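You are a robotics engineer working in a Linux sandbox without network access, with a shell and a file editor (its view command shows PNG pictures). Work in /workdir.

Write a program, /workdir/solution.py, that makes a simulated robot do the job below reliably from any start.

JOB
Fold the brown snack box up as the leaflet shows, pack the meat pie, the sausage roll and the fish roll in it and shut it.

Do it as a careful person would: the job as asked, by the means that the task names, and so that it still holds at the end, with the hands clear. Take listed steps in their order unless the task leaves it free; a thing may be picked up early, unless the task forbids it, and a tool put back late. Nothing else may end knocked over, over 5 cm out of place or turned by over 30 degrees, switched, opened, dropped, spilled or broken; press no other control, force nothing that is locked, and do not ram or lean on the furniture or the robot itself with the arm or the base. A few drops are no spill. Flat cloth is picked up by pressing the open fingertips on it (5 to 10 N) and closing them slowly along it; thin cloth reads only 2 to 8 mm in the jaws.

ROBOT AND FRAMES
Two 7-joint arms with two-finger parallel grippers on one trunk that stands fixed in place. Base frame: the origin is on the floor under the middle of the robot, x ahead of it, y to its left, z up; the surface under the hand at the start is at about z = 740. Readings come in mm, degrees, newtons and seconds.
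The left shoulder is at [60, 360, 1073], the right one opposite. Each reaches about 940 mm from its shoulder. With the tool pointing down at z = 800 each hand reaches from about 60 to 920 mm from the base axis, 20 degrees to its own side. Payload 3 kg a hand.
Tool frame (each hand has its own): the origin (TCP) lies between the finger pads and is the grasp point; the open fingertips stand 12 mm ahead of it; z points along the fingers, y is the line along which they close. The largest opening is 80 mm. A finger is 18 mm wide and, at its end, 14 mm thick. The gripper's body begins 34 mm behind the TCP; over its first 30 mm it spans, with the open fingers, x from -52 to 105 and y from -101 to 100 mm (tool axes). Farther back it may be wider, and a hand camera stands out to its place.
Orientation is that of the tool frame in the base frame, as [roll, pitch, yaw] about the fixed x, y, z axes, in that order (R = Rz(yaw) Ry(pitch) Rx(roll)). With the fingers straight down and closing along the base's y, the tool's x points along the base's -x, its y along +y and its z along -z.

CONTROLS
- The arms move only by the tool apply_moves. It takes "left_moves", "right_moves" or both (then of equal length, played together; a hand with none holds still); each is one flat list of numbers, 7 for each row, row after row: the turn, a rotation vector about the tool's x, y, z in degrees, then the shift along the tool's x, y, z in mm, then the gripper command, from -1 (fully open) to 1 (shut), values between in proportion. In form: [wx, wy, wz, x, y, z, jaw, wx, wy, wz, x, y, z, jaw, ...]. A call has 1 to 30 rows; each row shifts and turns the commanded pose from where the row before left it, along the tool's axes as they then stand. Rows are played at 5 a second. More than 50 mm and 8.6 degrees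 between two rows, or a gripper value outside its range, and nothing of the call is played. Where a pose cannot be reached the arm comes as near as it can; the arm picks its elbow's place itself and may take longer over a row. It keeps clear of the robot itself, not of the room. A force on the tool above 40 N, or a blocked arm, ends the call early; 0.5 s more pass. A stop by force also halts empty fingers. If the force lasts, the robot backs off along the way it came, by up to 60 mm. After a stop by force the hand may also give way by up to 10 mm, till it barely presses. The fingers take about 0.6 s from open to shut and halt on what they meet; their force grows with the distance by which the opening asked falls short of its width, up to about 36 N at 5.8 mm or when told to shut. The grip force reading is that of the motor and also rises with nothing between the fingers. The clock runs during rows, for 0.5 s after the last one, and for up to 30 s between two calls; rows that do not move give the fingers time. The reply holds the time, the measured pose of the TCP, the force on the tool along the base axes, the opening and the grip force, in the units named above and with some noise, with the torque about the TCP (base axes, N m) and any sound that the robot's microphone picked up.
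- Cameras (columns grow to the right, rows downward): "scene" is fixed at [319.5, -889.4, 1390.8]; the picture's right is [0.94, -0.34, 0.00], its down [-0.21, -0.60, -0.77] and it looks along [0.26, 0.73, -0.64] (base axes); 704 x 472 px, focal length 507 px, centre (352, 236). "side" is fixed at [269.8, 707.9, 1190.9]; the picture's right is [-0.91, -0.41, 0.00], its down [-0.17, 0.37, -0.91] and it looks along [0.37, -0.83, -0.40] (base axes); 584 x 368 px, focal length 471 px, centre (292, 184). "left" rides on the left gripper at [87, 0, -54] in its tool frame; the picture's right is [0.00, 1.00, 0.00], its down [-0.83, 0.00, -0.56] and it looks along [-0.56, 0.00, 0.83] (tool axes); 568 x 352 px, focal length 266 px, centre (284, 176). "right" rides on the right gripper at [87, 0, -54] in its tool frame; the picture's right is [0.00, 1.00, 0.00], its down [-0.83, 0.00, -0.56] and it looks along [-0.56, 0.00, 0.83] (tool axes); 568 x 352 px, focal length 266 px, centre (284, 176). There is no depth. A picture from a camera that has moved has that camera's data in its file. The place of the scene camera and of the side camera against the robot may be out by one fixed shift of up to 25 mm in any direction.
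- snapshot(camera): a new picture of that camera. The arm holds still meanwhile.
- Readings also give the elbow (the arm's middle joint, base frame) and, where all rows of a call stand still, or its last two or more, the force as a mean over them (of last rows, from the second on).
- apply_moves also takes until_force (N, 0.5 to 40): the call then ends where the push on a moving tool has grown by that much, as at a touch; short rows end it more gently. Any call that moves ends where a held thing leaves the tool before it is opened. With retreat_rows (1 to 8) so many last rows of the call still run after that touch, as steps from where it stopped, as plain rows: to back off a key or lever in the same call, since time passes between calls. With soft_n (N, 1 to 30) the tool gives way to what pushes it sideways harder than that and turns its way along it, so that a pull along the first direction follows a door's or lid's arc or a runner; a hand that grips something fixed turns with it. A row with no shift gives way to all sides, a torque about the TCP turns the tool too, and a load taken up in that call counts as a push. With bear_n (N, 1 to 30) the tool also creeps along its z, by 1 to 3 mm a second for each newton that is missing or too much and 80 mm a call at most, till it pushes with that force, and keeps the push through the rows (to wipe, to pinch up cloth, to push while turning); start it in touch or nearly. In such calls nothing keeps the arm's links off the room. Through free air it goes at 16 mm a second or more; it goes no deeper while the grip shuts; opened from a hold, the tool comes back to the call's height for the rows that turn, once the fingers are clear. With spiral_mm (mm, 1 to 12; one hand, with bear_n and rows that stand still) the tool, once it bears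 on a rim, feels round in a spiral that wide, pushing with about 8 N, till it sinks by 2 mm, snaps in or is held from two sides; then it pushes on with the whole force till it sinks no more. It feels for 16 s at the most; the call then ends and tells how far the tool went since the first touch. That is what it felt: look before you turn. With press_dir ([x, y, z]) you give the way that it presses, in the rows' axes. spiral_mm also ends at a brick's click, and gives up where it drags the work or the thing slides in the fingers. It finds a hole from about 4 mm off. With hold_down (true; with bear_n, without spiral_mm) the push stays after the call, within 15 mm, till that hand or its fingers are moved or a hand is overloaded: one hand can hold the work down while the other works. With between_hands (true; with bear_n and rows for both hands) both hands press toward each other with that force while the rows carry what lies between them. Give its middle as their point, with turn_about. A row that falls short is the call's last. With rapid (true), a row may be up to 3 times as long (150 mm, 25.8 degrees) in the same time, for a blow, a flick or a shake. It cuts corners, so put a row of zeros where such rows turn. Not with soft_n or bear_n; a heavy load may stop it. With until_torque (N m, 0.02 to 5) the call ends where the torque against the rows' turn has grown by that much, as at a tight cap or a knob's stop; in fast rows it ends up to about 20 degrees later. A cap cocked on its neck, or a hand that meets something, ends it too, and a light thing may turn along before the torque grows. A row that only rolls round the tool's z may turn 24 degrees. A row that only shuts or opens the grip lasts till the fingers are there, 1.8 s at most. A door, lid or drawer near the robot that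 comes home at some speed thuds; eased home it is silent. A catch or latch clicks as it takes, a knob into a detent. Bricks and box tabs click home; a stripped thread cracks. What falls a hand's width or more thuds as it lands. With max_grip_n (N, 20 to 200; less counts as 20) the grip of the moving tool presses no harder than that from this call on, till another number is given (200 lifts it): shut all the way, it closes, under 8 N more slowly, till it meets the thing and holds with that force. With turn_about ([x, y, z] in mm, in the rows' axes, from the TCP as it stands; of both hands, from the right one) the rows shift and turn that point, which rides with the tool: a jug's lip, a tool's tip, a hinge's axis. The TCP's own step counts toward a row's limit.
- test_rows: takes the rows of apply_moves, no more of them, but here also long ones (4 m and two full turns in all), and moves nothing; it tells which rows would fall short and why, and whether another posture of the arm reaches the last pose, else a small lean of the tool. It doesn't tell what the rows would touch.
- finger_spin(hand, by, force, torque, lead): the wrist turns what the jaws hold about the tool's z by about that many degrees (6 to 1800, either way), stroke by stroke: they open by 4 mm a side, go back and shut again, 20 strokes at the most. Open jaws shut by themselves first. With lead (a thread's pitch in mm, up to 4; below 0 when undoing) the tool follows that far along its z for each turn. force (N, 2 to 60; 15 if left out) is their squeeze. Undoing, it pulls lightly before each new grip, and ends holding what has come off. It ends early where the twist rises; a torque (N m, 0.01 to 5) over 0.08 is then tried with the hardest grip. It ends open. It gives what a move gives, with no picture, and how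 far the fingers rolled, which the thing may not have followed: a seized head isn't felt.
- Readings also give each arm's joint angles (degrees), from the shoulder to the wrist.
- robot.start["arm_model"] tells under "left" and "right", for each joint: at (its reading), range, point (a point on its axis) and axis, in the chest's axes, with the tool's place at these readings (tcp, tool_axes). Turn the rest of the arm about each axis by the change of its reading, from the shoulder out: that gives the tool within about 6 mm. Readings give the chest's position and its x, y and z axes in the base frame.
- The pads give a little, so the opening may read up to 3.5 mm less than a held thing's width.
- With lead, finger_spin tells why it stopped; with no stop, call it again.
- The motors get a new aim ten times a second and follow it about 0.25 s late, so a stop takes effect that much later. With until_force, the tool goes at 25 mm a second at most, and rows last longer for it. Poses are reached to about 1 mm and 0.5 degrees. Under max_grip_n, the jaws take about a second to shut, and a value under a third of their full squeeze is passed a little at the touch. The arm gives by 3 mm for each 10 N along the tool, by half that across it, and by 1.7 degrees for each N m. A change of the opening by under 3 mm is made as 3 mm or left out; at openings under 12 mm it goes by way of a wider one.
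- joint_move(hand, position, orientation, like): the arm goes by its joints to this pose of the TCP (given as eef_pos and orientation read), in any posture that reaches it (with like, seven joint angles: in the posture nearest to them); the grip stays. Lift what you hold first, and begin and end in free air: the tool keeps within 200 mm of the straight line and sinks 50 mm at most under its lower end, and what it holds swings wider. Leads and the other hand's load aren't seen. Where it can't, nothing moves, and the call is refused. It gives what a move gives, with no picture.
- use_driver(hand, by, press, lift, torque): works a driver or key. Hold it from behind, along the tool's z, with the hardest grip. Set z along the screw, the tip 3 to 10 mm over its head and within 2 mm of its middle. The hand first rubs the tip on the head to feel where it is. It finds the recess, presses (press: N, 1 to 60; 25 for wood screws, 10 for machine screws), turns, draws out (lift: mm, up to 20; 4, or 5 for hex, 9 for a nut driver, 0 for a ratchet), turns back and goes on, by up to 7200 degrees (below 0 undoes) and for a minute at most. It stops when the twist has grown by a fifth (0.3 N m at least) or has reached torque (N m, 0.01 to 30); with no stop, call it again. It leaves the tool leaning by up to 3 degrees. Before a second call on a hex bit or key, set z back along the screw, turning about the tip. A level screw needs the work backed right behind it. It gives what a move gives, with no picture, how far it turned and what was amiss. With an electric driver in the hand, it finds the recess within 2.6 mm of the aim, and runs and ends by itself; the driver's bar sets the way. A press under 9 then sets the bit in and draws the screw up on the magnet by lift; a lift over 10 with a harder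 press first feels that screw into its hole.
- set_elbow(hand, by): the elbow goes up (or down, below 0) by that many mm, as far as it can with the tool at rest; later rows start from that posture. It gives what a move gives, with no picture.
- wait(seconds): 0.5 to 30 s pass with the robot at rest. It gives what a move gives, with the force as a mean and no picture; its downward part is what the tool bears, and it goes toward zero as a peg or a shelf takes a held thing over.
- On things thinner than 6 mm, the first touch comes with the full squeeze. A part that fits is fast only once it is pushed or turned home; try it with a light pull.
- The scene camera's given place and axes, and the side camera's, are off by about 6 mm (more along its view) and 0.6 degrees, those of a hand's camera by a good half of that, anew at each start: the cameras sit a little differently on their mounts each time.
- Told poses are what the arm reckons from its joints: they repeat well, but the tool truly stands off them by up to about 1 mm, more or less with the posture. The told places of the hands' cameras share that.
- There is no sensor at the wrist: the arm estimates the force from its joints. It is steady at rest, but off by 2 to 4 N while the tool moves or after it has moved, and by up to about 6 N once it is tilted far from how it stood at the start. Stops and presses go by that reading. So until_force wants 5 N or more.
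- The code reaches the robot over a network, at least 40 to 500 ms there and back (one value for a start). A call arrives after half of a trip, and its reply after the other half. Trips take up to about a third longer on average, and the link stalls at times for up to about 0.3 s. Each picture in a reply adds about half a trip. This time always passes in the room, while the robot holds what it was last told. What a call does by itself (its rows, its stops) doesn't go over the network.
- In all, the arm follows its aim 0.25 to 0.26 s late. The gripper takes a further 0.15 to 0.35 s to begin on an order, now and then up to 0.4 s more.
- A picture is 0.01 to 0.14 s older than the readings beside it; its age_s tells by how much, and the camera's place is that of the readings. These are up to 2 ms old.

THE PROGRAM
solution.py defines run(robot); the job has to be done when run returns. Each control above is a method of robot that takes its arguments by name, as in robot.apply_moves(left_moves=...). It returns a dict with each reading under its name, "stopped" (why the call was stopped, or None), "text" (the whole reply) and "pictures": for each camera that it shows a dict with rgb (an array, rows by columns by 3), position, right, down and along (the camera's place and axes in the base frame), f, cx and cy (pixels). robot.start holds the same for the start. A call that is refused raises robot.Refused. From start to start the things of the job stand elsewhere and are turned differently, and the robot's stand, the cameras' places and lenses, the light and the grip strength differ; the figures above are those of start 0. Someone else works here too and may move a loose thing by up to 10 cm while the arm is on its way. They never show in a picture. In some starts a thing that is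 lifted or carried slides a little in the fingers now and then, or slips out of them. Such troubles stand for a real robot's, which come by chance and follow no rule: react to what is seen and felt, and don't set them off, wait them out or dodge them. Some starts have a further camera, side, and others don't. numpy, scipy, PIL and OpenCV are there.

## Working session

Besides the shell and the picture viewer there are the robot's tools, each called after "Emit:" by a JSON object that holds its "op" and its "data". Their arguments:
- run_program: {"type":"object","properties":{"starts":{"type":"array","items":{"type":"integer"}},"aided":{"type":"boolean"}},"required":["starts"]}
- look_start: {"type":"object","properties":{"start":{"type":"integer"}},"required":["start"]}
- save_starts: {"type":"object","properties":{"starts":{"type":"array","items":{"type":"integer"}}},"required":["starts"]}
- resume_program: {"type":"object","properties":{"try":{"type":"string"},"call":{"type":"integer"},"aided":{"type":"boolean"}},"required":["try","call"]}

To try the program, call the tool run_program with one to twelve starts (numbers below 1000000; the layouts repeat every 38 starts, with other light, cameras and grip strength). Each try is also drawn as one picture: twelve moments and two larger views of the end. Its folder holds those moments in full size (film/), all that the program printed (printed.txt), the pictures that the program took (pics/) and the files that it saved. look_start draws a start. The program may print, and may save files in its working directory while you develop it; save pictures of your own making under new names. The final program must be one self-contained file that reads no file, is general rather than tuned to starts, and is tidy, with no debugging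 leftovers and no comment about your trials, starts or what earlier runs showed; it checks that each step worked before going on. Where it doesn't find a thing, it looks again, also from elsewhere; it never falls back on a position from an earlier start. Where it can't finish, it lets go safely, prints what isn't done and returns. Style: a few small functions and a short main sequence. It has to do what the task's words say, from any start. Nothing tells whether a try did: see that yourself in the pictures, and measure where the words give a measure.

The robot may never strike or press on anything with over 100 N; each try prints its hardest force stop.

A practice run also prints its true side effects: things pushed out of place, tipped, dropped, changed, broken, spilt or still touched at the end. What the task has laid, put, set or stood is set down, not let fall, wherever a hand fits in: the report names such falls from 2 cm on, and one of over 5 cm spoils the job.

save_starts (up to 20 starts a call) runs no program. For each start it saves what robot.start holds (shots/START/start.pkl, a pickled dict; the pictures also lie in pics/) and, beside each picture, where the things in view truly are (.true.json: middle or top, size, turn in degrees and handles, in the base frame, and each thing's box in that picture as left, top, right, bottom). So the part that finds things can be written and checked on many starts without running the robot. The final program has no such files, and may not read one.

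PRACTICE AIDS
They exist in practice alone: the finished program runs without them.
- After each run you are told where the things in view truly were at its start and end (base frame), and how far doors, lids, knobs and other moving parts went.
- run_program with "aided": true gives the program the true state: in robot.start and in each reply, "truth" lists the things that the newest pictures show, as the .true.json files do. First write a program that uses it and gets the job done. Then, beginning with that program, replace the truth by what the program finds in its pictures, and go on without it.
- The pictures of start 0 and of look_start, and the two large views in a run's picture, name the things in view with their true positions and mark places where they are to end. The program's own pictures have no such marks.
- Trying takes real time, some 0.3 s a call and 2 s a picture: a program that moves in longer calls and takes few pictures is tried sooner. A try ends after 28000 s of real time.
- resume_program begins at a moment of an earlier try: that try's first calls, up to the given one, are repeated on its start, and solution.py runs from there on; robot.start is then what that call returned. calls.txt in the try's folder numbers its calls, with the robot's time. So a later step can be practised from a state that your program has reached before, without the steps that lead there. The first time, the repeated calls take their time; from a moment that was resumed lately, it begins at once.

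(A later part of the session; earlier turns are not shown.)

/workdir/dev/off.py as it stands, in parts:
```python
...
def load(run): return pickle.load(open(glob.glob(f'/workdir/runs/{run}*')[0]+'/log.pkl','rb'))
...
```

Emit:
{"op": "run_program", "data": {"starts": [23,32,36,3,4,7], "aided": true}}

```text
start 23: the program ran to its end; ended at 778 s after 359 calls; force stops 0; side effects: none; picture: runs/093_start23/film.png
truly, at the start (base frame, mm): brown snack box middle [655.0, -108.0, 741.0], turned 151.0 degrees; meat pie middle [614.0, 199.0, 753.0], turned -153.0 degrees; brown snack box inside top [654.0, -110.0, 743.0], turned 151.0 degrees; sausage roll middle [795.0, 225.0, 753.0], turned 126.0 degrees; fish roll middle [564.0, 325.0, 752.0], turned -168.0 degrees; brown snack box right back ear middle [493.0, -158.0, 741.0], turned to 0.0 degrees (shut 90.0, open 0.0); brown snack box back wall middle [596.0, -216.0, 741.0], turned to -0.0 degrees (shut 90.0, open 0.0); brown snack box right lid wing middle [442.0, -270.0, 741.0], turned to 0.0 degrees (shut 90.0, open 0.0); brown snack box lid middle [538.0, -319.0, 741.0], turned to 0.0 degrees (shut 90.0, open 0.0); brown snack box right side middle [552.0, -51.0, 741.0], turned to 0.0 degrees (shut 90.0, open 0.0); brown snack box left back ear middle [699.0, -272.0, 741.0], turned to 0.0 degrees (shut 90.0, open 0.0); brown snack box left lid wing middle [631.0, -374.0, 741.0], turned to 0.0 degrees (shut 90.0, open 0.0); brown snack box lid flap middle [484.0, -418.0, 741.0], turned to 0.0 degrees (shut 90.0, open 0.0); brown snack box left side middle [759.0, -165.0, 741.0], turned to 0.0 degrees (shut 90.0, open 0.0); brown snack box right front ear middle [611.0, 56.0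, 741.0], turned to -0.0 degrees (shut 90.0, open 0.0); brown snack box front wall middle [715.0, 0.0, 741.0], turned to -0.0 degrees (shut 90.0, open 0.0)
truly, at the end (base frame, mm): brown snack box middle [584.0, -25.0, 741.0], turned -179.0 degrees; meat pie middle [546.0, -8.0, 756.0], turned 90.0 degrees; brown snack box inside top [584.0, -27.0, 743.0], turned -179.0 degrees; sausage roll middle [629.0, -3.0, 756.0], turned 91.0 degrees; fish roll middle [564.0, 325.0, 752.0], turned -168.0 degrees; brown snack box lid flap middle [587.0, -346.0, 849.0], turned to 59.2 degrees (shut 90.0, open 0.0); brown snack box left lid wing middle [673.0, -252.0, 815.0], turned to 89.8 degrees (shut 90.0, open 0.0); brown snack box wall top middle [583.0, 68.0, 795.0], turned to 84.3 degrees (shut 90.0, open 0.0); brown snack box lid middle [586.0, -257.0, 795.0], turned to -1.9 degrees (shut 90.0, open 0.0); brown snack box right front ear middle [521.0, 67.0, 768.0], turned to 89.6 degrees (shut 90.0, open 0.0); brown snack box right lid wing middle [499.0, -253.0, 815.0], turned to 91.5 degrees (shut 90.0, open 0.0); brown snack box front wall middle [583.0, 71.0, 768.0], turned to 89.5 degrees (shut 90.0, open 0.0); brown snack box inner wall middle [583.0, 64.0, 769.0], turned to 94.8 degrees (shut 90.0, open 0.0); brown snack box right side middle [492.0, -26.0, 768.0], turned to 89.8 degrees (shut 90.0, open 0.0); brown snack box left front ear middle [645.0, 69.0, 768.0], turned to 89.6 degrees (shut 90.0, open 0.0); brown snack box back wall middle [585.0, -147.0, 752.0], turned to 22.7 degrees (shut 90.0, open 0.0)
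truly, parts that move: brown snack box right back ear turns from 90 (shut) to 0 (open) degrees: 0 at the start, -68.7 to 167.8 on the way, 95.7 at the end; brown snack box back wall turns from 90 (shut) to 0 (open) degrees: -0 at the start, -4.4 to 22.7 on the way, 22.7 at the end; brown snack box right lid wing turns from 90 (shut) to 0 (open) degrees: 0 at the start, 0 to 160.4 on the way, 91.5 at the end; brown snack box lid turns from 90 (shut) to 0 (open) degrees: 0 at the start, -1.9 to 12.4 on the way, -1.9 at the end; brown snack box right side turns from 90 (shut) to 0 (open) degrees: 0 at the start, 0 to 158 on the way, 89.8 at the end; brown snack box left back ear turns from 90 (shut) to 0 (open) degrees: 0 at the start, -54.9 to 169.1 on the way, 96.3 at the end; brown snack box left lid wing turns from 90 (shut) to 0 (open) degrees: 0 at the start, 0 to 155.8 on the way, 89.8 at the end; brown snack box lid flap turns from 90 (shut) to 0 (open) degrees: 0 at the start, 0 to 105.3 on the way, 59.2 at the end
Could not pack the sausage roll: the sausage roll is not in the fingers.
Could not pack the sausage roll: the sausage roll does not lie in its place.
Could not pack the sausage roll: the sausage roll is not to be seen.
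Not done: pack the sausage roll, pack the fish roll, shut the lid.

start 32: the program ran to its end; ended at 895 s after 343 calls; force stops 0; side effects: none; picture: runs/093_start32/film.png
truly, at the start (base frame, mm): brown snack box middle [623.0, -52.0, 741.0], turned 161.0 degrees; meat pie middle [577.0, 299.0, 753.0], turned -44.0 degrees; brown snack box inside top [623.0, -54.0, 743.0], turned 161.0 degrees; sausage roll middle [705.0, 234.0, 753.0], turned -135.0 degrees; fish roll middle [837.0, 307.0, 752.0], turned -166.0 degrees; brown snack box right back ear middle [472.0, -130.0, 741.0], turned to 0.0 degrees (shut 90.0, open 0.0); brown snack box back wall middle [584.0, -169.0, 741.0], turned to -0.0 degrees (shut 90.0, open 0.0); brown snack box right side middle [512.0, -14.0, 741.0], turned to 0.0 degrees (shut 90.0, open 0.0); brown snack box right lid wing middle [442.0, -249.0, 741.0], turned to 0.0 degrees (shut 90.0, open 0.0); brown snack box lid middle [546.0, -281.0, 741.0], turned to 0.0 degrees (shut 90.0, open 0.0); brown snack box left back ear middle [696.0, -206.0, 741.0], turned to 0.0 degrees (shut 90.0, open 0.0); brown snack box right front ear middle [551.0, 102.0, 741.0], turned to -0.0 degrees (shut 90.0, open 0.0); brown snack box left side middle [735.0, -91.0, 741.0], turned to 0.0 degrees (shut 90.0, open 0.0); brown snack box front wall middle [663.0, 64.0, 741.0], turned to -0.0 degrees (shut 90.0, open 0.0); brown snack box left lid wing middle [647.0, -319.0, 741.0], turned to 0.0 degrees (shut 90.0, open 0.0); brown snack box wall top middle [673.0, 93.0, 741.0], turned to -0.0 degrees (shut 90.0, open 0.0)
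truly, at the end (base frame, mm): brown snack box middle [587.0, -20.0, 741.0], turned -180.0 degrees; meat pie middle [549.0, -2.0, 756.0], turned -90.0 degrees; brown snack box inside top [587.0, -22.0, 743.0], turned -180.0 degrees; sausage roll middle [632.0, 0.0, 756.0], turned 90.0 degrees; fish roll middle [591.0, -81.0, 755.0], turned -179.0 degrees; brown snack box wall top middle [587.0, 73.0, 795.0], turned to 87.7 degrees (shut 90.0, open 0.0); brown snack box right front ear middle [524.0, 73.0, 768.0], turned to 89.6 degrees (shut 90.0, open 0.0); brown snack box front wall middle [587.0, 77.0, 768.0], turned to 89.5 degrees (shut 90.0, open 0.0); brown snack box inner wall middle [587.0, 70.0, 769.0], turned to 92.6 degrees (shut 90.0, open 0.0); brown snack box lid flap middle [587.0, 66.0, 768.0], turned to 85.6 degrees (shut 90.0, open 0.0); brown snack box right lid wing middle [501.0, -24.0, 771.0], turned to 93.0 degrees (shut 90.0, open 0.0); brown snack box right side middle [495.0, -20.0, 768.0], turned to 89.8 degrees (shut 90.0, open 0.0); brown snack box lid middle [587.0, -27.0, 792.0], turned to 93.2 degrees (shut 90.0, open 0.0); brown snack box left front ear middle [649.0, 73.0, 768.0], turned to 89.6 degrees (shut 90.0, open 0.0); brown snack box back wall middle [587.0, -118.0, 768.0], turned to 88.3 degrees (shut 90.0, open 0.0); brown snack box left back ear middle [649.0, -112.0, 768.0], turned to 92.3 degrees (shut 90.0, open 0.0)
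truly, parts that move: brown snack box right back ear turns from 90 (shut) to 0 (open) degrees: 0 at the start, -58.2 to 172 on the way, 95.2 at the end; brown snack box back wall turns from 90 (shut) to 0 (open) degrees: -0 at the start, -7.2 to 90.7 on the way, 88.3 at the end; brown snack box right side turns from 90 (shut) to 0 (open) degrees: 0 at the start, 0 to 154.8 on the way, 89.8 at the end; brown snack box right lid wing turns from 90 (shut) to 0 (open) degrees: 0 at the start, 0 to 162.4 on the way, 93 at the end; brown snack box lid turns from 90 (shut) to 0 (open) degrees: 0 at the start, -1.9 to 93.2 on the way, 93.2 at the end; brown snack box left back ear turns from 90 (shut) to 0 (open) degrees: 0 at the start, -55.1 to 165.7 on the way, 92.3 at the end; brown snack box right front ear turns from 90 (shut) to 0 (open) degrees: -0 at the start, -58.3 to 144 on the way, 89.6 at the end; brown snack box left side turns from 90 (shut) to 0 (open) degrees: 0 at the start, 0 to 155.2 on the way, 89.3 at the end
The box is folded, packed and shut.

start 36: the program ran to its end; ended at 757 s after 350 calls; force stops 0; side effects: none; picture: runs/093_start36/film.png
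truly, at the start (base frame, mm): brown snack box middle [660.0, -168.0, 741.0], turned 163.0 degrees; meat pie middle [511.0, 125.0, 753.0], turned 138.0 degrees; brown snack box inside top [660.0, -170.0, 743.0], turned 163.0 degrees; sausage roll middle [654.0, 133.0, 753.0], turned 121.0 degrees; fish roll middle [752.0, 389.0, 752.0], turned 4.0 degrees; brown snack box back wall middle [625.0, -286.0, 741.0], turned to -0.0 degrees (shut 90.0, open 0.0); brown snack box right back ear middle [512.0, -252.0, 741.0], turned to 0.0 degrees (shut 90.0, open 0.0); brown snack box right side middle [547.0, -134.0, 741.0], turned to 0.0 degrees (shut 90.0, open 0.0); brown snack box left back ear middle [738.0, -319.0, 741.0], turned to 0.0 degrees (shut 90.0, open 0.0); brown snack box lid middle [591.0, -399.0, 741.0], turned to 0.0 degrees (shut 90.0, open 0.0); brown snack box left side middle [773.0, -202.0, 741.0], turned to 0.0 degrees (shut 90.0, open 0.0); brown snack box right lid wing middle [486.0, -372.0, 741.0], turned to 0.0 degrees (shut 90.0, open 0.0); brown snack box left lid wing middle [693.0, -433.0, 741.0], turned to 0.0 degrees (shut 90.0, open 0.0); brown snack box front wall middle [695.0, -50.0, 741.0], turned to -0.0 degrees (shut 90.0, open 0.0); brown snack box right front ear middle [582.0, -17.0, 741.0], turned to -0.0 degrees (shut 90.0, open 0.0); brown snack box wall top middle [704.0, -21.0, 741.0], turned to -0.0 degrees (shut 90.0, open 0.0)
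truly, at the end (base frame, mm): brown snack box middle [528.0, -24.0, 741.0], turned -179.0 degrees; meat pie middle [493.0, -8.0, 756.0], turned 90.0 degrees; brown snack box inside top [528.0, -26.0, 743.0], turned -179.0 degrees; sausage roll middle [653.0, 279.0, 753.0], turned 90.0 degrees; fish roll middle [752.0, 389.0, 752.0], turned 4.0 degrees; brown snack box lid flap middle [532.0, -344.0, 850.0], turned to 57.6 degrees (shut 90.0, open 0.0); brown snack box left lid wing middle [617.0, -250.0, 816.0], turned to 91.4 degrees (shut 90.0, open 0.0); brown snack box wall top middle [527.0, 69.0, 795.0], turned to 88.1 degrees (shut 90.0, open 0.0); brown snack box right front ear middle [465.0, 69.0, 768.0], turned to 89.6 degrees (shut 90.0, open 0.0); brown snack box lid middle [531.0, -255.0, 795.0], turned to -1.8 degrees (shut 90.0, open 0.0); brown snack box right lid wing middle [444.0, -252.0, 816.0], turned to 91.2 degrees (shut 90.0, open 0.0); brown snack box front wall middle [527.0, 73.0, 768.0], turned to 89.5 degrees (shut 90.0, open 0.0); brown snack box inner wall middle [527.0, 66.0, 769.0], turned to 91.1 degrees (shut 90.0, open 0.0); brown snack box right side middle [437.0, -25.0, 768.0], turned to 89.8 degrees (shut 90.0, open 0.0); brown snack box left front ear middle [589.0, 70.0, 768.0], turned to 89.6 degrees (shut 90.0, open 0.0); brown snack box back wall middle [529.0, -145.0, 752.0], turned to 23.0 degrees (shut 90.0, open 0.0)
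truly, parts that move: brown snack box back wall turns from 90 (shut) to 0 (open) degrees: -0 at the start, -5.3 to 23 on the way, 23 at the end; brown snack box right back ear turns from 90 (shut) to 0 (open) degrees: 0 at the start, -68.1 to 169.4 on the way, 96.4 at the end; brown snack box right side turns from 90 (shut) to 0 (open) degrees: 0 at the start, 0 to 157.9 on the way, 89.8 at the end; brown snack box left back ear turns from 90 (shut) to 0 (open) degrees: 0 at the start, -54.4 to 165.9 on the way, 94.6 at the end; brown snack box lid turns from 90 (shut) to 0 (open) degrees: 0 at the start, -1.9 to 12.3 on the way, -1.8 at the end; brown snack box left side turns from 90 (shut) to 0 (open) degrees: 0 at the start, 0 to 155 on the way, 90 at the end; brown snack box right lid wing turns from 90 (shut) to 0 (open) degrees: 0 at the start, 0 to 160.2 on the way, 91.2 at the end; brown snack box left lid wing turns from 90 (shut) to 0 (open) degrees: 0 at the start, 0 to 159.9 on the way, 91.4 at the end
Could not pack the sausage roll: the sausage roll is not in the fingers.
Could not pack the sausage roll: the sausage roll is not in the fingers.
Could not pack the sausage roll: the sausage roll is not in the fingers.
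Not done: pack the sausage roll, pack the fish roll, shut the lid.

start 3: the program ran to its end; ended at 839 s after 382 calls; force stops 0; side effects: none; picture: runs/093_start3/film.png
truly, at the start (base frame, mm): brown snack box middle [597.0, -207.0, 741.0], turned 172.0 degrees; meat pie middle [464.0, 80.0, 753.0], turned 116.0 degrees; brown snack box inside top [597.0, -209.0, 743.0], turned 172.0 degrees; sausage roll middle [567.0, 79.0, 753.0], turned 98.0 degrees; fish roll middle [693.0, 67.0, 752.0], turned -8.0 degrees; brown snack box inner wall middle [622.0, -26.0, 741.0], turned to -0.0 degrees (shut 90.0, open 0.0); brown snack box wall top middle [618.0, -56.0, 741.0], turned to -0.0 degrees (shut 90.0, open 0.0); brown snack box right front ear middle [497.0, -70.0, 741.0], turned to -0.0 degrees (shut 90.0, open 0.0); brown snack box back wall middle [580.0, -329.0, 741.0], turned to -0.0 degrees (shut 90.0, open 0.0); brown snack box front wall middle [614.0, -85.0, 741.0], turned to -0.0 degrees (shut 90.0, open 0.0); brown snack box right back ear middle [463.0, -312.0, 741.0], turned to 0.0 degrees (shut 90.0, open 0.0); brown snack box right side middle [480.0, -191.0, 741.0], turned to 0.0 degrees (shut 90.0, open 0.0); brown snack box left back ear middle [697.0, -345.0, 741.0], turned to 0.0 degrees (shut 90.0, open 0.0); brown snack box left side middle [714.0, -223.0, 741.0], turned to 0.0 degrees (shut 90.0, open 0.0); brown snack box lid middle [564.0, -446.0, 741.0], turned to 0.0 degrees (shut 90.0, open 0.0); brown snack box right lid wing middle [457.0, -435.0, 741.0], turned to 0.0 degrees (shut 90.0, open 0.0)
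truly, at the end (base frame, mm): brown snack box middle [491.0, -18.0, 741.0], turned -180.0 degrees; meat pie middle [455.0, 0.0, 756.0], turned 89.0 degrees; brown snack box inside top [491.0, -20.0, 743.0], turned -180.0 degrees; sausage roll middle [533.0, 4.0, 756.0], turned 90.0 degrees; fish roll middle [495.0, -79.0, 755.0], turned 1.0 degrees; brown snack box wall top middle [490.0, 75.0, 794.0], turned to 90.9 degrees (shut 90.0, open 0.0); brown snack box right front ear middle [428.0, 75.0, 768.0], turned to 89.6 degrees (shut 90.0, open 0.0); brown snack box front wall middle [490.0, 79.0, 768.0], turned to 89.5 degrees (shut 90.0, open 0.0); brown snack box inner wall middle [490.0, 72.0, 768.0], turned to 89.4 degrees (shut 90.0, open 0.0); brown snack box lid flap middle [490.0, 68.0, 767.0], turned to 85.1 degrees (shut 90.0, open 0.0); brown snack box right side middle [399.0, -19.0, 768.0], turned to 89.6 degrees (shut 90.0, open 0.0); brown snack box right lid wing middle [405.0, -22.0, 771.0], turned to 93.1 degrees (shut 90.0, open 0.0); brown snack box lid middle [491.0, -25.0, 792.0], turned to 93.6 degrees (shut 90.0, open 0.0); brown snack box left front ear middle [553.0, 76.0, 768.0], turned to 89.6 degrees (shut 90.0, open 0.0); brown snack box back wall middle [491.0, -116.0, 768.0], turned to 88.1 degrees (shut 90.0, open 0.0); brown snack box left back ear middle [554.0, -110.0, 768.0], turned to 91.6 degrees (shut 90.0, open 0.0)
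truly, parts that move: brown snack box inner wall turns from 90 (shut) to 0 (open) degrees: -0 at the start, -7.9 to 109.1 on the way, 89.4 at the end; brown snack box wall top turns from 90 (shut) to 0 (open) degrees: -0 at the start, -0.1 to 142.8 on the way, 90.9 at the end; brown snack box right front ear turns from 90 (shut) to 0 (open) degrees: -0 at the start, -72 to 144.5 on the way, 89.6 at the end; brown snack box back wall turns from 90 (shut) to 0 (open) degrees: -0 at the start, -4.9 to 90.7 on the way, 88.1 at the end; brown snack box front wall turns from 90 (shut) to 0 (open) degrees: -0 at the start, -0.1 to 90.6 on the way, 89.5 at the end; brown snack box right back ear turns from 90 (shut) to 0 (open) degrees: 0 at the start, -71.9 to 169.6 on the way, 93 at the end; brown snack box right side turns from 90 (shut) to 0 (open) degrees: 0 at the start, 0 to 159 on the way, 89.6 at the end; brown snack box left back ear turns from 90 (shut) to 0 (open) degrees: 0 at the start, -54 to 167.9 on the way, 91.6 at the end
Could not pack the sausage roll: something lies where the sausage roll has to go.
The box is folded, packed and shut.

start 4: the program ran to its end; ended at 874 s after 343 calls; force stops 0; side effects: none; picture: runs/093_start4/film.png
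truly, at the start (base frame, mm): brown snack box middle [623.0, -110.0, 741.0], turned 149.0 degrees; meat pie middle [535.0, 237.0, 753.0], turned -112.0 degrees; brown snack box inside top [622.0, -112.0, 743.0], turned 149.0 degrees; sausage roll middle [632.0, 382.0, 753.0], turned -113.0 degrees; fish roll middle [744.0, 303.0, 752.0], turned -128.0 degrees; brown snack box right side middle [522.0, -49.0, 741.0], turned to 0.0 degrees (shut 90.0, open 0.0); brown snack box right back ear middle [459.0, -153.0, 741.0], turned to 0.0 degrees (shut 90.0, open 0.0); brown snack box back wall middle [559.0, -215.0, 741.0], turned to -0.0 degrees (shut 90.0, open 0.0); brown snack box right front ear middle [586.0, 56.0, 741.0], turned to -0.0 degrees (shut 90.0, open 0.0); brown snack box front wall middle [688.0, -5.0, 741.0], turned to -0.0 degrees (shut 90.0, open 0.0); brown snack box left side middle [724.0, -172.0, 741.0], turned to -0.0 degrees (shut 90.0, open 0.0); brown snack box left back ear middle [660.0, -276.0, 741.0], turned to 0.0 degrees (shut 90.0, open 0.0); brown snack box wall top middle [703.0, 20.0, 741.0], turned to -0.0 degrees (shut 90.0, open 0.0); brown snack box right lid wing middle [403.0, -263.0, 741.0], turned to 0.0 degrees (shut 90.0, open 0.0); brown snack box lid middle [497.0, -316.0, 741.0], turned to -0.0 degrees (shut 90.0, open 0.0); brown snack box inner wall middle [718.0, 46.0, 741.0], turned to -0.0 degrees (shut 90.0, open 0.0)
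truly, at the end (base frame, mm): brown snack box middle [535.0, -22.0, 741.0], turned 180.0 degrees; meat pie middle [498.0, -4.0, 756.0], turned -90.0 degrees; brown snack box inside top [535.0, -23.0, 743.0], turned 180.0 degrees; sausage roll middle [580.0, 0.0, 756.0], turned -90.0 degrees; fish roll middle [541.0, -82.0, 755.0], turned 1.0 degrees; brown snack box wall top middle [535.0, 72.0, 795.0], turned to 85.8 degrees (shut 90.0, open 0.0); brown snack box right front ear middle [473.0, 72.0, 768.0], turned to 89.6 degrees (shut 90.0, open 0.0); brown snack box front wall middle [535.0, 75.0, 768.0], turned to 89.5 degrees (shut 90.0, open 0.0); brown snack box inner wall middle [535.0, 68.0, 769.0], turned to 94.7 degrees (shut 90.0, open 0.0); brown snack box lid flap middle [535.0, 64.0, 767.0], turned to 85.0 degrees (shut 90.0, open 0.0); brown snack box right side middle [443.0, -21.0, 768.0], turned to 90.3 degrees (shut 90.0, open 0.0); brown snack box right lid wing middle [449.0, -25.0, 771.0], turned to 93.0 degrees (shut 90.0, open 0.0); brown snack box lid middle [535.0, -28.0, 792.0], turned to 93.5 degrees (shut 90.0, open 0.0); brown snack box left front ear middle [598.0, 71.0, 768.0], turned to 89.6 degrees (shut 90.0, open 0.0); brown snack box back wall middle [534.0, -119.0, 768.0], turned to 88.3 degrees (shut 90.0, open 0.0); brown snack box left back ear middle [596.0, -113.0, 768.0], turned to 94.2 degrees (shut 90.0, open 0.0)
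truly, parts that move: brown snack box right side turns from 90 (shut) to 0 (open) degrees: 0 at the start, 0 to 158.6 on the way, 90.3 at the end; brown snack box right back ear turns from 90 (shut) to 0 (open) degrees: 0 at the start, -70.6 to 168.7 on the way, 94.9 at the end; brown snack box back wall turns from 90 (shut) to 0 (open) degrees: -0 at the start, -4 to 90.7 on the way, 88.3 at the end; brown snack box right front ear turns from 90 (shut) to 0 (open) degrees: -0 at the start, -70.7 to 142.9 on the way, 89.6 at the end; brown snack box front wall turns from 90 (shut) to 0 (open) degrees: -0 at the start, -0.2 to 90.4 on the way, 89.5 at the end; brown snack box left side turns from 90 (shut) to 0 (open) degrees: -0 at the start, -0 to 155.1 on the way, 89.3 at the end; brown snack box left back ear turns from 90 (shut) to 0 (open) degrees: 0 at the start, -55 to 169.3 on the way, 94.2 at the end; brown snack box wall top turns from 90 (shut) to 0 (open) degrees: -0 at the start, -0 to 142.6 on the way, 85.8 at the end
The box is folded, packed and shut.

start 7: the program ran to its end; ended at 851 s after 349 calls; force stops 0; side effects: none; picture: runs/093_start7/film.png
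truly, at the start (base frame, mm): brown snack box middle [631.0, -149.0, 741.0], turned -163.0 degrees; meat pie middle [576.0, 155.0, 753.0], turned -171.0 degrees; brown snack box inside top [631.0, -151.0, 743.0], turned -163.0 degrees; sausage roll middle [727.0, 256.0, 753.0], turned 107.0 degrees; fish roll middle [499.0, 311.0, 752.0], turned 174.0 degrees; brown snack box back wall middle [666.0, -267.0, 741.0], turned to -0.0 degrees (shut 90.0, open 0.0); brown snack box right back ear middle [553.0, -300.0, 741.0], turned to 0.0 degrees (shut 90.0, open 0.0); brown snack box lid middle [700.0, -380.0, 741.0], turned to 0.0 degrees (shut 90.0, open 0.0); brown snack box right lid wing middle [597.0, -415.0, 741.0], turned to 0.0 degrees (shut 90.0, open 0.0); brown snack box right side middle [517.0, -183.0, 741.0], turned to 0.0 degrees (shut 90.0, open 0.0); brown snack box left back ear middle [779.0, -233.0, 741.0], turned to 0.0 degrees (shut 90.0, open 0.0); brown snack box left lid wing middle [804.0, -353.0, 741.0], turned to 0.0 degrees (shut 90.0, open 0.0); brown snack box left side middle [744.0, -115.0, 741.0], turned to 0.0 degrees (shut 90.0, open 0.0); brown snack box lid flap middle [732.0, -489.0, 741.0], turned to 0.0 degrees (shut 90.0, open 0.0); brown snack box front wall middle [595.0, -31.0, 741.0], turned to -0.0 degrees (shut 90.0, open 0.0); brown snack box right front ear middle [482.0, -66.0, 741.0], turned to -0.0 degrees (shut 90.0, open 0.0)
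truly, at the end (base frame, mm): brown snack box middle [498.0, -20.0, 741.0], turned 179.0 degrees; meat pie middle [458.0, -2.0, 756.0], turned 89.0 degrees; brown snack box inside top [498.0, -21.0, 743.0], turned 179.0 degrees; sausage roll middle [544.0, 0.0, 756.0], turned 90.0 degrees; fish roll middle [501.0, -80.0, 755.0], turned 180.0 degrees; brown snack box wall top middle [499.0, 74.0, 795.0], turned to 89.1 degrees (shut 90.0, open 0.0); brown snack box right front ear middle [437.0, 75.0, 768.0], turned to 89.6 degrees (shut 90.0, open 0.0); brown snack box front wall middle [499.0, 77.0, 768.0], turned to 89.5 degrees (shut 90.0, open 0.0); brown snack box inner wall middle [499.0, 70.0, 768.0], turned to 91.4 degrees (shut 90.0, open 0.0); brown snack box lid flap middle [499.0, 66.0, 769.0], turned to 85.7 degrees (shut 90.0, open 0.0); brown snack box right lid wing middle [411.0, -22.0, 772.0], turned to 91.8 degrees (shut 90.0, open 0.0); brown snack box right side middle [406.0, -18.0, 768.0], turned to 89.8 degrees (shut 90.0, open 0.0); brown snack box lid middle [498.0, -26.0, 793.0], turned to 92.8 degrees (shut 90.0, open 0.0); brown snack box left front ear middle [561.0, 73.0, 768.0], turned to 89.6 degrees (shut 90.0, open 0.0); brown snack box back wall middle [496.0, -117.0, 768.0], turned to 88.2 degrees (shut 90.0, open 0.0); brown snack box left back ear middle [559.0, -112.0, 768.0], turned to 94.2 degrees (shut 90.0, open 0.0)
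truly, parts that move: brown snack box back wall turns from 90 (shut) to 0 (open) degrees: -0 at the start, -6.1 to 90.7 on the way, 88.2 at the end; brown snack box right back ear turns from 90 (shut) to 0 (open) degrees: 0 at the start, -71.6 to 167.7 on the way, 94 at the end; brown snack box lid turns from 90 (shut) to 0 (open) degrees: 0 at the start, -2 to 92.8 on the way, 92.8 at the end; brown snack box right lid wing turns from 90 (shut) to 0 (open) degrees: 0 at the start, 0 to 160.7 on the way, 91.8 at the end; brown snack box right side turns from 90 (shut) to 0 (open) degrees: 0 at the start, 0 to 158.9 on the way, 89.8 at the end; brown snack box left back ear turns from 90 (shut) to 0 (open) degrees: 0 at the start, -53.8 to 168.4 on the way, 94.2 at the end; brown snack box left lid wing turns from 90 (shut) to 0 (open) degrees: 0 at the start, 0 to 165 on the way, 94.5 at the end; brown snack box left side turns from 90 (shut) to 0 (open) degrees: 0 at the start, 0 to 155.2 on the way, 89.4 at the end
The box is folded, packed and shut.
```

```bash
cd /workdir; python dev/lg.py 093_start23 "pack the meat" h; python dev/lg.py 093_start36 "clear the" h | grep -v look | grep -v "^ \[.*| *$"; python dev/lg.py 093_start3/ "pack the meat" h;  python dev/lg.py 093_start3 "pack the meat" h | sed -n '1,45p'
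```

```text
== 093_start23 ['  edge 480.8']
[632] pack the meat pie  [643] look [584.9 -25.1 0.3] err [-0.2 1.6 0.3] n=389 nfe=85/90 fs=90/? ffe=84/90 q3 25 26
 [653] sight z=150 meat pie [712.2 374.7 -90.3] off [2.8 2.6 0.2] err [-2.7 0.1] -0
 [656] sight z=42 meat pie [712.1 377.3 -90.2] off [2.6 0.1 0.1] err [-5.3 0.1] -0
 [659.9] L 129,399,2,-91,0,0,50 e 0,1,1 F -1,0,2 43.9/10 q -14,13,-17,-82 | R 20,-420,250,90,0,0,80 e 0,0,0 F 1,1,0 80.1/0 q -27,19,-3,-97 | stopped in row 1 (left hand): the held thing left the tool
 hold meat pie 49.4 1.7 [712.2 374.7 2.5 -90.3 0. 0. 50. ]
 hold meat pie 49.4 1.8 [712.2 374.7 70.5 -90.3 0. 0. 50. ]
 hold meat pie 49.4 1.7 [547.8 -6.3 70.5 -89.7 0. 0. 50. ]
 [672.2] L -37,19,7,-90,0,0,50 e 0,0,1 F 1,0,0 49.4/2 q 19,17,-22,-39 | R 20,-420,250,90,0,0,80 e 0,0,0 F 1,1,0 80.1/0 q -27,19,-3,-97 | stopped in row 3 (left hand): the force on the tool changed by as much as was asked; the commanded pose now lies on the row's line, as far along as the t
 [677] sight z=150 meat pie [543.9 -7.9 -88.2] off [1.5 4. 1.5] err [-0.1 0.9] 2
[677] pack the sausage roll  [685] sight z=150 sausage roll [796.3 224.6 -53.9] off [0.1 1.8 0. ] err [1. 0.8] 0
 [688] sight z=42 sausage roll [798.9 220.4 -53.7] off [5. 0.3 0.2] err [6. 0.5] 0
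 [692.3] L 213,249,2,-54,0,0,35 e 0,0,1 F -1,1,1 28.6/10 q 3,11,-13,-38 | R 20,-420,250,90,0,0,80 e 0,0,0 F 1,0,0 80.1/0 q -27,19,-3,-97 | stopped in row 1 (left hand): the held thing left the tool
 hold sausage roll 35.4 0.0 [796.3 224.6 2.5 -53.9 0. 0. 35. ]
 FAILED the sausage roll is not in the fingers
 [699] look [581.1 -24.6 0.7] err [1. 1.1 0. ] n=305 nfe=84/90 ffe=84/90 q3 28 24
 [708] sight z=150 sausage roll [796.6 224.7 -53.6] off [0.9 1.6 0.1] err [2. 0.5] 0
 [711] sight z=42 sausage roll [798.9 220.9 -53.5] off [4.5 0.4 0.1] err [6.4 0.2] 1
 hold sausage roll 35.1 0.8 [796.6 224.7 2.5 -53.6 0. 0. 35. ]
 hold sausage roll 35.4 0.7 [796.6 224.7 70.5 -53.6 0. 0. 35. ]
 hold sausage roll 35.4 0.5 [626.9 -5. 70.5 -89.3 0. 0. 35. ]
 [724.1] L 46,19,7,-90,0,0,35 e 0,0,1 F 0,0,1 35.4/0 q 8,28,-34,-37 | R 20,-420,250,90,0,0,80 e 0,1,0 F 1,0,-1 80.1/0 q -26,17,-2,-98 | stopped in row 3 (left hand): the force on the tool changed by as much as was asked; the commanded pose now lies on the row's line, as far along as the to
 [728] sight z=150 fish roll [628.8 -10.4 -89. ] off [5.4 1.9 0.3] err [336.2 60.8] 79
 FAILED the sausage roll does not lie in its place
 [734] look [583.4 -24. 0.8] err [-0.5 1.3 0.2] n=384 nfe=84/90 ffe=84/90 q3 27 23
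 [744] sight z=150 fish roll [628.2 -10.5 -89.4] off [1.6 5.9 1.4] err [334.6 69. ] 79
 [748] sight z=150 fish roll [566.9 325.9 12.6] off [1.4 0.5 0.1] err [3. 0.3] 1
 [754] sight z=150 fish roll [566.8 326. 12.9] off [1.3 0.1 0.1] err [3. 0.3] 1
 [761] sight z=150 fish roll [628.4 -11.1 -89.3] off [6.7 5.1 1.4] err [335.4 68.1] 79
 [765] sight z=150 fish roll [566.8 325.7 12.7] off [1.1 1.2 0.2] err [2.9 0.1] 1
 [772] sight z=150 fish roll [628.8 -10.4 -89. ] off [2.4 0.9 0.4] err [336. 61.6] 79
 FAILED the sausage roll is not to be seen
 [777] look [583.6 -24.1 0.8] err [-0.3 1.2 0.2] n=386 nfe=84/90 ffe=83/90 q3 29 21

== 093_start36 ['  edge 429.2']
[28] clear the table  [37] sight z=150 sausage roll [655.8 130.8 -59.5] off [1.3 0.5 0.3] err [2.8 0.4] -1
 [40] sight z=42 sausage roll [657.5 127.8 -59.4] off [3.4 0.1 0.1] err [6.2 0.4] -0
 [44.6] L -91,287,2,-43,0,0,35 e 0,0,-1 F -1,0,0 34.3/2 q 10,11,-15,-29 | R -14,-263,220,107,0,0,80 e 0,0,0 F 0,-1,-1 80.0/0 q -13,7,0,-97 | stopped in row 1 (left hand): the held thing left the tool
 hold sausage roll 34.3 1.6 [655.8 130.8 2.5 -59.5 0. 0. 35. ]
 hold sausage roll 34.3 1.8 [655.8 130.8 35.5 -59.5 0. 0. 35. ]
 hold sausage roll 34.3 2.2 [652. 276. 35.5 -90. 0. 0. 35. ]
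 [61] sight z=150 meat pie [510.4 126.3 -42.7] off [0. 0. 0.7] err [-1.3 0.5] -1
 [64] sight z=42 meat pie [508.6 127.9 -42.1] off [2.5 0. 0.6] err [-3.8 0.5] -0
 [67.7] L -229,240,2,-26,0,0,50 e 0,0,0 F -1,0,2 49.0/4 q 4,19,-31,6 | R -14,-263,220,107,0,0,80 e 0,0,0 F 1,-2,-1 80.0/0 q -13,7,0,-97 | stopped in row 1 (left hand): the held thing left the tool
 hold meat pie 48.8 4.0 [510.4 126.3 2.5 -42.7 0. 0. 50. ]
 hold meat pie 48.8 3.6 [510.4 126.3 35.5 -42.7 0. 0. 50. ]
 hold meat pie 48.8 3.8 [520. 264. 35.5 -90. 0. 0. 50. ]
[370] roll the inner wall over  [387.8] L 0,84,13,0,0,0,26 e 0,0,2 F -1,0,2 23.0/19 q 43,-1,3,38 | R 0,-135,2,90,20,0,0 e 2,-1,4 F 0,1,0 0.0/20 q -17,27,42,-122 | stopped in row 9 (left hand): the held thing left the tool
 [405.0] L 0,92,15,0,-7,0,0 e 0,-1,1 F 0,-4,4 10.1/28 q 39,3,8,32 | R 0,-135,2,90,20,0,0 e 2,0,4 F 0,3,12 0.0/19 q -17,28,42,-122 | heard: click, click
 [670] sight z=150 meat pie [520.8 264.3 -89.1] off [3.8 2.4 0.7] err [-1.3 0.8] -0
 [673] sight z=42 meat pie [520.8 266.6 -89.3] off [2.4 0.1 0.2] err [-3.6 0.9] -0
 [676.8] L -12,289,2,-89,0,0,50 e -1,0,-2 F 1,0,0 44.4/10 q 0,8,-16,-66 | R 20,-420,250,90,0,0,80 e 0,0,-1 F 0,0,-1 79.8/0 q -19,9,1,-100 | stopped in row 1 (left hand): the held thing left the tool
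 hold meat pie 50.4 1.7 [520.8 264.3 2.5 -89.1 0. 0. 50. ]
 hold meat pie 50.4 2.0 [520.8 264.3 70.5 -89.1 0. 0. 50. ]
 hold meat pie 50.4 1.9 [495.7 -5.9 70.5 -90. 0. 0. 50. ]
 [687.0] L -37,19,7,-90,0,0,50 e 0,0,1 F 0,-1,1 50.4/2 q 25,14,-20,-36 | R 20,-420,250,90,0,0,80 e 0,0,0 F 0,0,-1 79.8/0 q -19,9,0,-100 | stopped in row 3 (left hand): the force on the tool changed by as much as was asked; the commanded pose now lies on the row's line, as far along as the 
 [691] sight z=150 meat pie [493.9 -8.5 -89.1] off [2.7 1.7 0.8] err [0.5 0.9] 1
[691] pack the sausage roll  [699] sight z=150 sausage roll [652.8 276.9 -90.1] off [2.2 0.1 0.7] err [3.1 0.7] -0
 [702] sight z=42 sausage roll [652.5 272.9 -90.3] off [3.9 0.3 0.2] err [7. 0.5] -0
 hold sausage roll 35.4 0.1 [652.8 276.9 2.5 -90.1 0. 0. 35. ]
 FAILED the sausage roll is not in the fingers
 [722] sight z=150 sausage roll [654.1 276.4 -90.4] off [2.1 1.1 1. ] err [2.6 1.1] -0
 [726] sight z=42 sausage roll [654.2 272.5 -90.6] off [3.9 0.1 0.1] err [6.5 1.2] -1
 hold sausage roll 35.2 0.0 [654.1 276.4 2.5 -90.4 0. 0. 35. ]
 FAILED the sausage roll is not in the fingers
 [744] sight z=150 sausage roll [654. 276.4 -90.3] off [2.1 1.4 0.7] err [2.6 0.9] -0
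 [747] sight z=42 sausage roll [654. 272.3 -90.3] off [4.1 0. 0. ] err [6.7 1. ] -0
 hold sausage roll 35.2 0.4 [654. 276.4 2.5 -90.3 0. 0. 35. ]
 FAILED the sausage roll is not in the fingers

== 093_start3 ['  edge 378.4']
[653] pack the meat pie  [663] sight z=150 meat pie [458.4 252. -90.8] off [1.4 1.6 0.2] err [-1. -1.6] -1
 [666] sight z=42 meat pie [458.5 254.4 -90.4] off [2.4 0. 0.3] err [-3.4 -1.6] -0
 hold meat pie 51.2 2.5 [458.4 252. 2.5 -90.8 0. 0. 50. ]
 hold meat pie 50.8 2.3 [458.4 252. 70.5 -90.8 0. 0. 50. ]
 hold meat pie 50.8 1.8 [458.9 -3.5 70.5 -90.2 0. 0. 50. ]
 [678.3] L -37,19,7,-90,0,0,50 e 0,0,1 F 0,2,1 50.8/2 q 26,14,-21,-34 | R 20,-420,250,90,0,0,80 e 1,0,0 F -1,0,1 79.9/0 q -18,8,2,-101 | stopped in row 3 (left hand): the force on the tool changed by as much as was asked; the commanded pose now lies on the row's line, as far along as the t
 [682] sight z=150 meat pie [453.3 -6.4 -88.7] off [2.9 5.6 1.4] err [ 2.4 -0.7] 1
[682] pack the sausage roll  [691] sight z=150 fish roll [795.2 165.6 -90.4] off [0.7 0.1 0.1] err [ 2.4 -0.8] -0
 [693] sight z=150 sausage roll [566.5 251.6 -90.3] off [2.5 0.3 0.1] err [ 3.4 -0.5] -0
 [696] sight z=42 sausage roll [566.4 247.5 -90.3] off [4.1 0.1 0.1] err [ 7.5 -0.5] -0
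 hold sausage roll 35.3 1.2 [566.5 251.6 2.5 -90.3 0. 0. 35. ]
 hold sausage roll 35.3 1.2 [566.5 251.6 70.5 -90.3 0. 0. 35. ]
 hold sausage roll 35.3 1.2 [541.9 -3.8 70.5 -90.2 0. 0. 35. ]
 [708.0] L 46,19,7,-90,0,0,35 e 0,1,20 F -1,0,-1 35.3/1 q 21,15,-18,-41 | R 20,-420,250,90,0,0,80 e 0,0,0 F 2,1,0 79.9/0 q -18,7,2,-101 | stopped in row 2 (left hand): the force on the tool changed by as much as was asked; the commanded pose now lies on the row's line, as far along as the 
 [710.1] L 46,19,7,-90,0,0,35 e -1,0,14 F 0,-2,-1 35.3/2 q 22,15,-19,-41 | R 20,-420,250,90,0,0,80 e 0,0,0 F 1,1,2 79.9/0 q -18,7,2,-101 | stopped in row 1 (left hand): the force on the tool changed by as much as was asked; the commanded pose now lies on the row's line, as far along as the
 hold sausage roll 35.3 1.8 [541.9 -3.8 70.5 -90.2 0. 0. 35. ]
 hold sausage roll 35.3 0.6 [566.5 251.6 70.5 -90.3 0. 0. 35. ]
 FAILED something lies where the sausage roll has to go
 [725] look [491.1 -20. 0.4] err [-2.3 -0.1 0.2] n=353 l=-2/-2 nfe=85/90 ffe=83/90 q3 29 24
 [735] sight z=150 fish roll [795.4 165.4 -90.1] off [0.1 0.6 0.1] err [ 2.7 -0.6] -0
 [737] sight z=150 sausage roll [566.7 250.6 -90.3] off [3. 1.3 0. ] err [ 3.4 -1.3] -0
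 [740] sight z=42 sausage roll [566.6 246.7 -90.4] off [3.9 0.1 0.2] err [ 7.4 -1.4] -0
 hold sausage roll 35.6 1.3 [566.7 250.6 2.5 -90.3 0. 0. 35. ]
 hold sausage roll 35.6 1.3 [566.7 250.6 70.5 -90.3 0. 0. 35. ]
 hold sausage roll 35.6 1.4 [537. -0.7 70.5 -89.6 0. 0. 35. ]
 [752.6] L 46,19,7,-90,0,0,35 e 0,-1,1 F 0,2,0 35.3/1 q 9,27,-35,-30 | R 20,-420,250,90,0,0,80 e 0,0,-1 F 0,2,1 79.9/0 q -23,13,3,-103 | stopped in row 3 (left hand): the force on the tool changed by as much as was asked; the commanded pose now lies on the row's line, as far along as the t
 [757] sight z=150 sausage roll [533.8 -7.5 -89.8] off [6.8 3.2 0.2] err [ 9.5 -2.2] 0
[757] pack the fish roll  [765] sight z=150 fish roll [795.3 165.5 -90.5] off [0.1 0.3 0.4] err [ 2.5 -0.7] -1
 [768] sight z=42 fish roll [795.4 162.3 -90.3] off [3.3 0.1 0.2] err [ 5.7 -0.6] -0
 hold fish roll 27.7 1.9 [795.3 165.5 2.5 -90.5 0. 0. 27. ]
 hold fish roll 27.7 1.5 [795.3 165.5 70.5 -90.5 0. 0. 27. ]
 hold fish roll 27.7 1.5 [500.5 -79.9 70.5 0.4 0. 0. 27. ]
 [787] sight z=150 fish roll [499.1 -81.1 0.6] off [1.4 1.2 0.3] err [ 2.1 -1.1] -0
 [791] look [491.3 -20.1 0.3] err [-2.3 -0.2 0.1] n=369 nfe=84/90 ffe=83/90 q3 21 22
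[791] shut the lid  [839] look [489.2 -17.8 0.6] err [-1.4 0.5 0.2] n=397 bw=88/88 l=89/94 fl=90/85 nfe=84/90 ffe=84/90 q3 24 24

== 093_start32 ['  edge 480.8']
[714] pack the meat pie  [728] look [584.8 -23.6 0.5] err [-0.9 2.5 0.1] n=383 fl=58/61 nfe=84/90 fs=90/? fw=90/92 ffe=84/90 q3 24 28
 [739] sight z=150 meat pie [575.8 301.9 -44.4] off [0.5 2.3 0.8] err [-2.8 1.3] -0
 [743] sight z=42 meat pie [573.9 304. -44. ] off [2.9 0.2 0.4] err [-5.7 1.4] -0
 hold meat pie 50.4 3.3 [575.8 301.9 2.5 -44.4 0. 0. 50. ]
 hold meat pie 50.4 2.3 [575.8 301.9 70.5 -44.4 0. 0. 50. ]
 hold meat pie 50.4 1.8 [547.6 -4.9 70.5 -89.5 0. 0. 50. ]
 [758.5] L -37,19,7,-90,0,0,50 e 0,-1,1 F 1,0,0 50.4/2 q 15,22,-28,-34 | R 20,-420,250,90,0,0,80 e 0,0,-1 F -1,-1,1 79.8/0 q -29,21,-3,-98 | stopped in row 3 (left hand): the force on the tool changed by as much as was asked; the commanded pose now lies on the row's line, as far along as tTraceback (most recent call last):
  File "/workdir/dev/lg.py", line 4, in <module>
    L=open(d+'/log.txt').read().split('\n'); frm=sys.argv[2] if len(sys.argv)>2 else ''; mode=sys.argv[3] if len(sys.argv)>3 else ''
      ~~~~^^^^^^^^^^^^^^
NotADirectoryError: [Errno 20] Not a directory: '/workdir/runs/093_start3/calls.txt/log.txt'
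```

View /workdir/runs/093_start23/film.png

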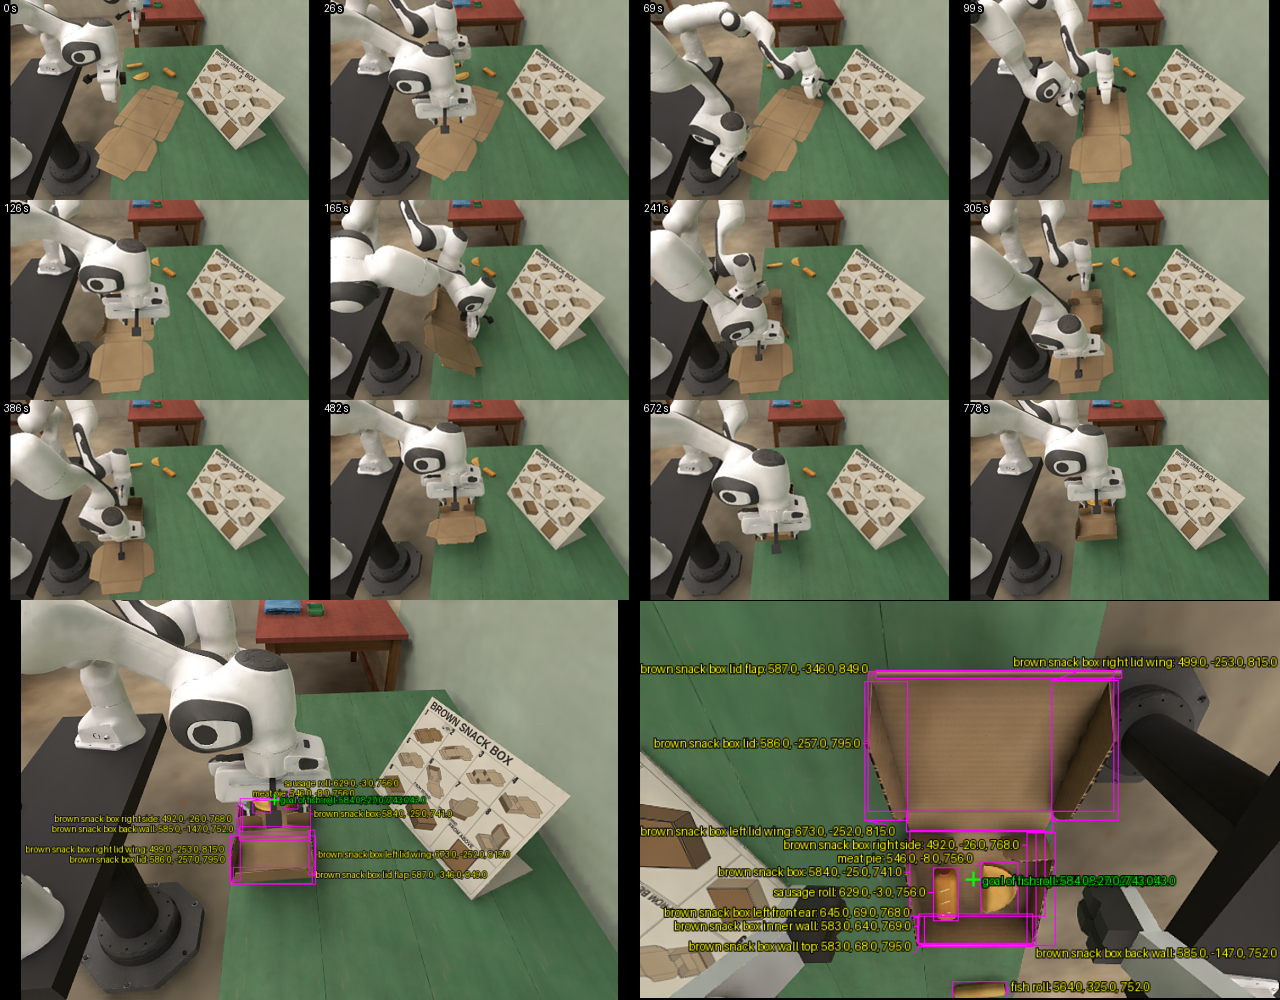

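```bash
cd /workdir; ls runs/093_start23; grep -h "held thing" runs/09[0-3]*/log.txt | grep -E ",(50|35|27) e " | sed -E 's/.*,(50|35|27) e [^F]*F [^ ]* ([^ ]*) q.*\| R.*/\1 \2/' | sort | uniq -c; grep -h "^    hold" runs/09[0-3]*/log.txt | awk '$8==2.5 || $9==2.5 {print $2,$4,$5}' | sort | tr '\n' ';'; grep -il dent runs/*/* 2>/dev/null | grep -v -E "png|pkl|\.py" | head; python - <<'E'
import json,glob
import collections
S=collections.defaultdict(set)
for f in glob.glob('/workdir/shots/*/pics/*scene*.true.json'):
    d=json.load(open(f)); d=d if isinstance(d,list) else d.get('things',d)
    for t in d:
        if t['name'] in('meat pie','sausage roll','fish roll'): S[t['name']].add(tuple(t['size']))
for k,v in S.items(): print(k,sorted(v))
E
```

```text
calls.txt
film
film.png
log.pkl
log.txt
pics
printed.txt
solution.py
      1 27 26.5/0
      1 27 27.3/2
      1 35 28.6/10
      1 35 34.3/2
      1 35 35.0/0
      1 35 35.0/1
      2 35 35.0/2
      1 35 35.1/2
      1 35 35.3/2
      1 35 35.4/1
      1 35 35.4/2
      1 50 43.9/10
      1 50 44.4/10
      1 50 48.9/4
      1 50 49.0/4
      1 50 50.4/0
fish 27.1 2.0;fish 27.3 2.1;fish 27.4 1.4;fish 27.4 1.4;fish 27.4 1.4;fish 27.4 1.5;fish 27.4 1.9;fish 27.4 1.9;fish 27.4 2.0;fish 27.4 2.3;fish 27.5 1.8;fish 27.5 2.2;fish 27.6 1.6;fish 27.6 1.8;fish 27.6 1.8;fish 27.7 1.4;fish 27.7 1.9;fish 27.8 1.9;meat 48.6 3.6;meat 48.8 4.0;meat 49.4 1.7;meat 49.4 2.1;meat 50.2 1.9;meat 50.2 2.2;meat 50.3 2.4;meat 50.3 2.7;meat 50.4 1.7;meat 50.4 3.3;meat 50.6 2.0;meat 50.6 2.4;meat 50.8 2.2;meat 50.8 2.3;meat 50.8 2.3;meat 50.8 2.4;meat 50.8 2.4;meat 50.8 2.7;meat 50.8 2.7;meat 50.8 3.2;meat 51.0 2.2;meat 51.0 2.7;meat 51.2 2.4;meat 51.2 2.5;sausage 34.3 1.6;sausage 35.0 1.5;sausage 35.0 1.6;sausage 35.0 2.1;sausage 35.1 0.8;sausage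 35.2 0.0;sausage 35.2 0.4;sausage 35.3 1.1;sausage 35.3 1.1;sausage 35.3 1.2;sausage 35.3 1.2;sausage 35.3 1.2;sausage 35.3 1.3;sausage 35.3 1.4;sausage 35.3 1.4;sausage 35.3 1.4;sausage 35.3 1.5;sausage 35.3 1.9;sausage 35.4 0.0;sausage 35.4 0.1;sausage 35.4 1.8;sausage 35.4 2.0;sausage 35.5 1.7;sausage 35.6 1.0;sausage 35.6 1.3;sausage 35.6 1.3;sausage 35.7 1.3;meat pie [(112.0, 57.0, 26.0)]
sausage roll [(105.0, 38.0, 27.0)]
fish roll [(115.0, 30.0, 25.0)]
```

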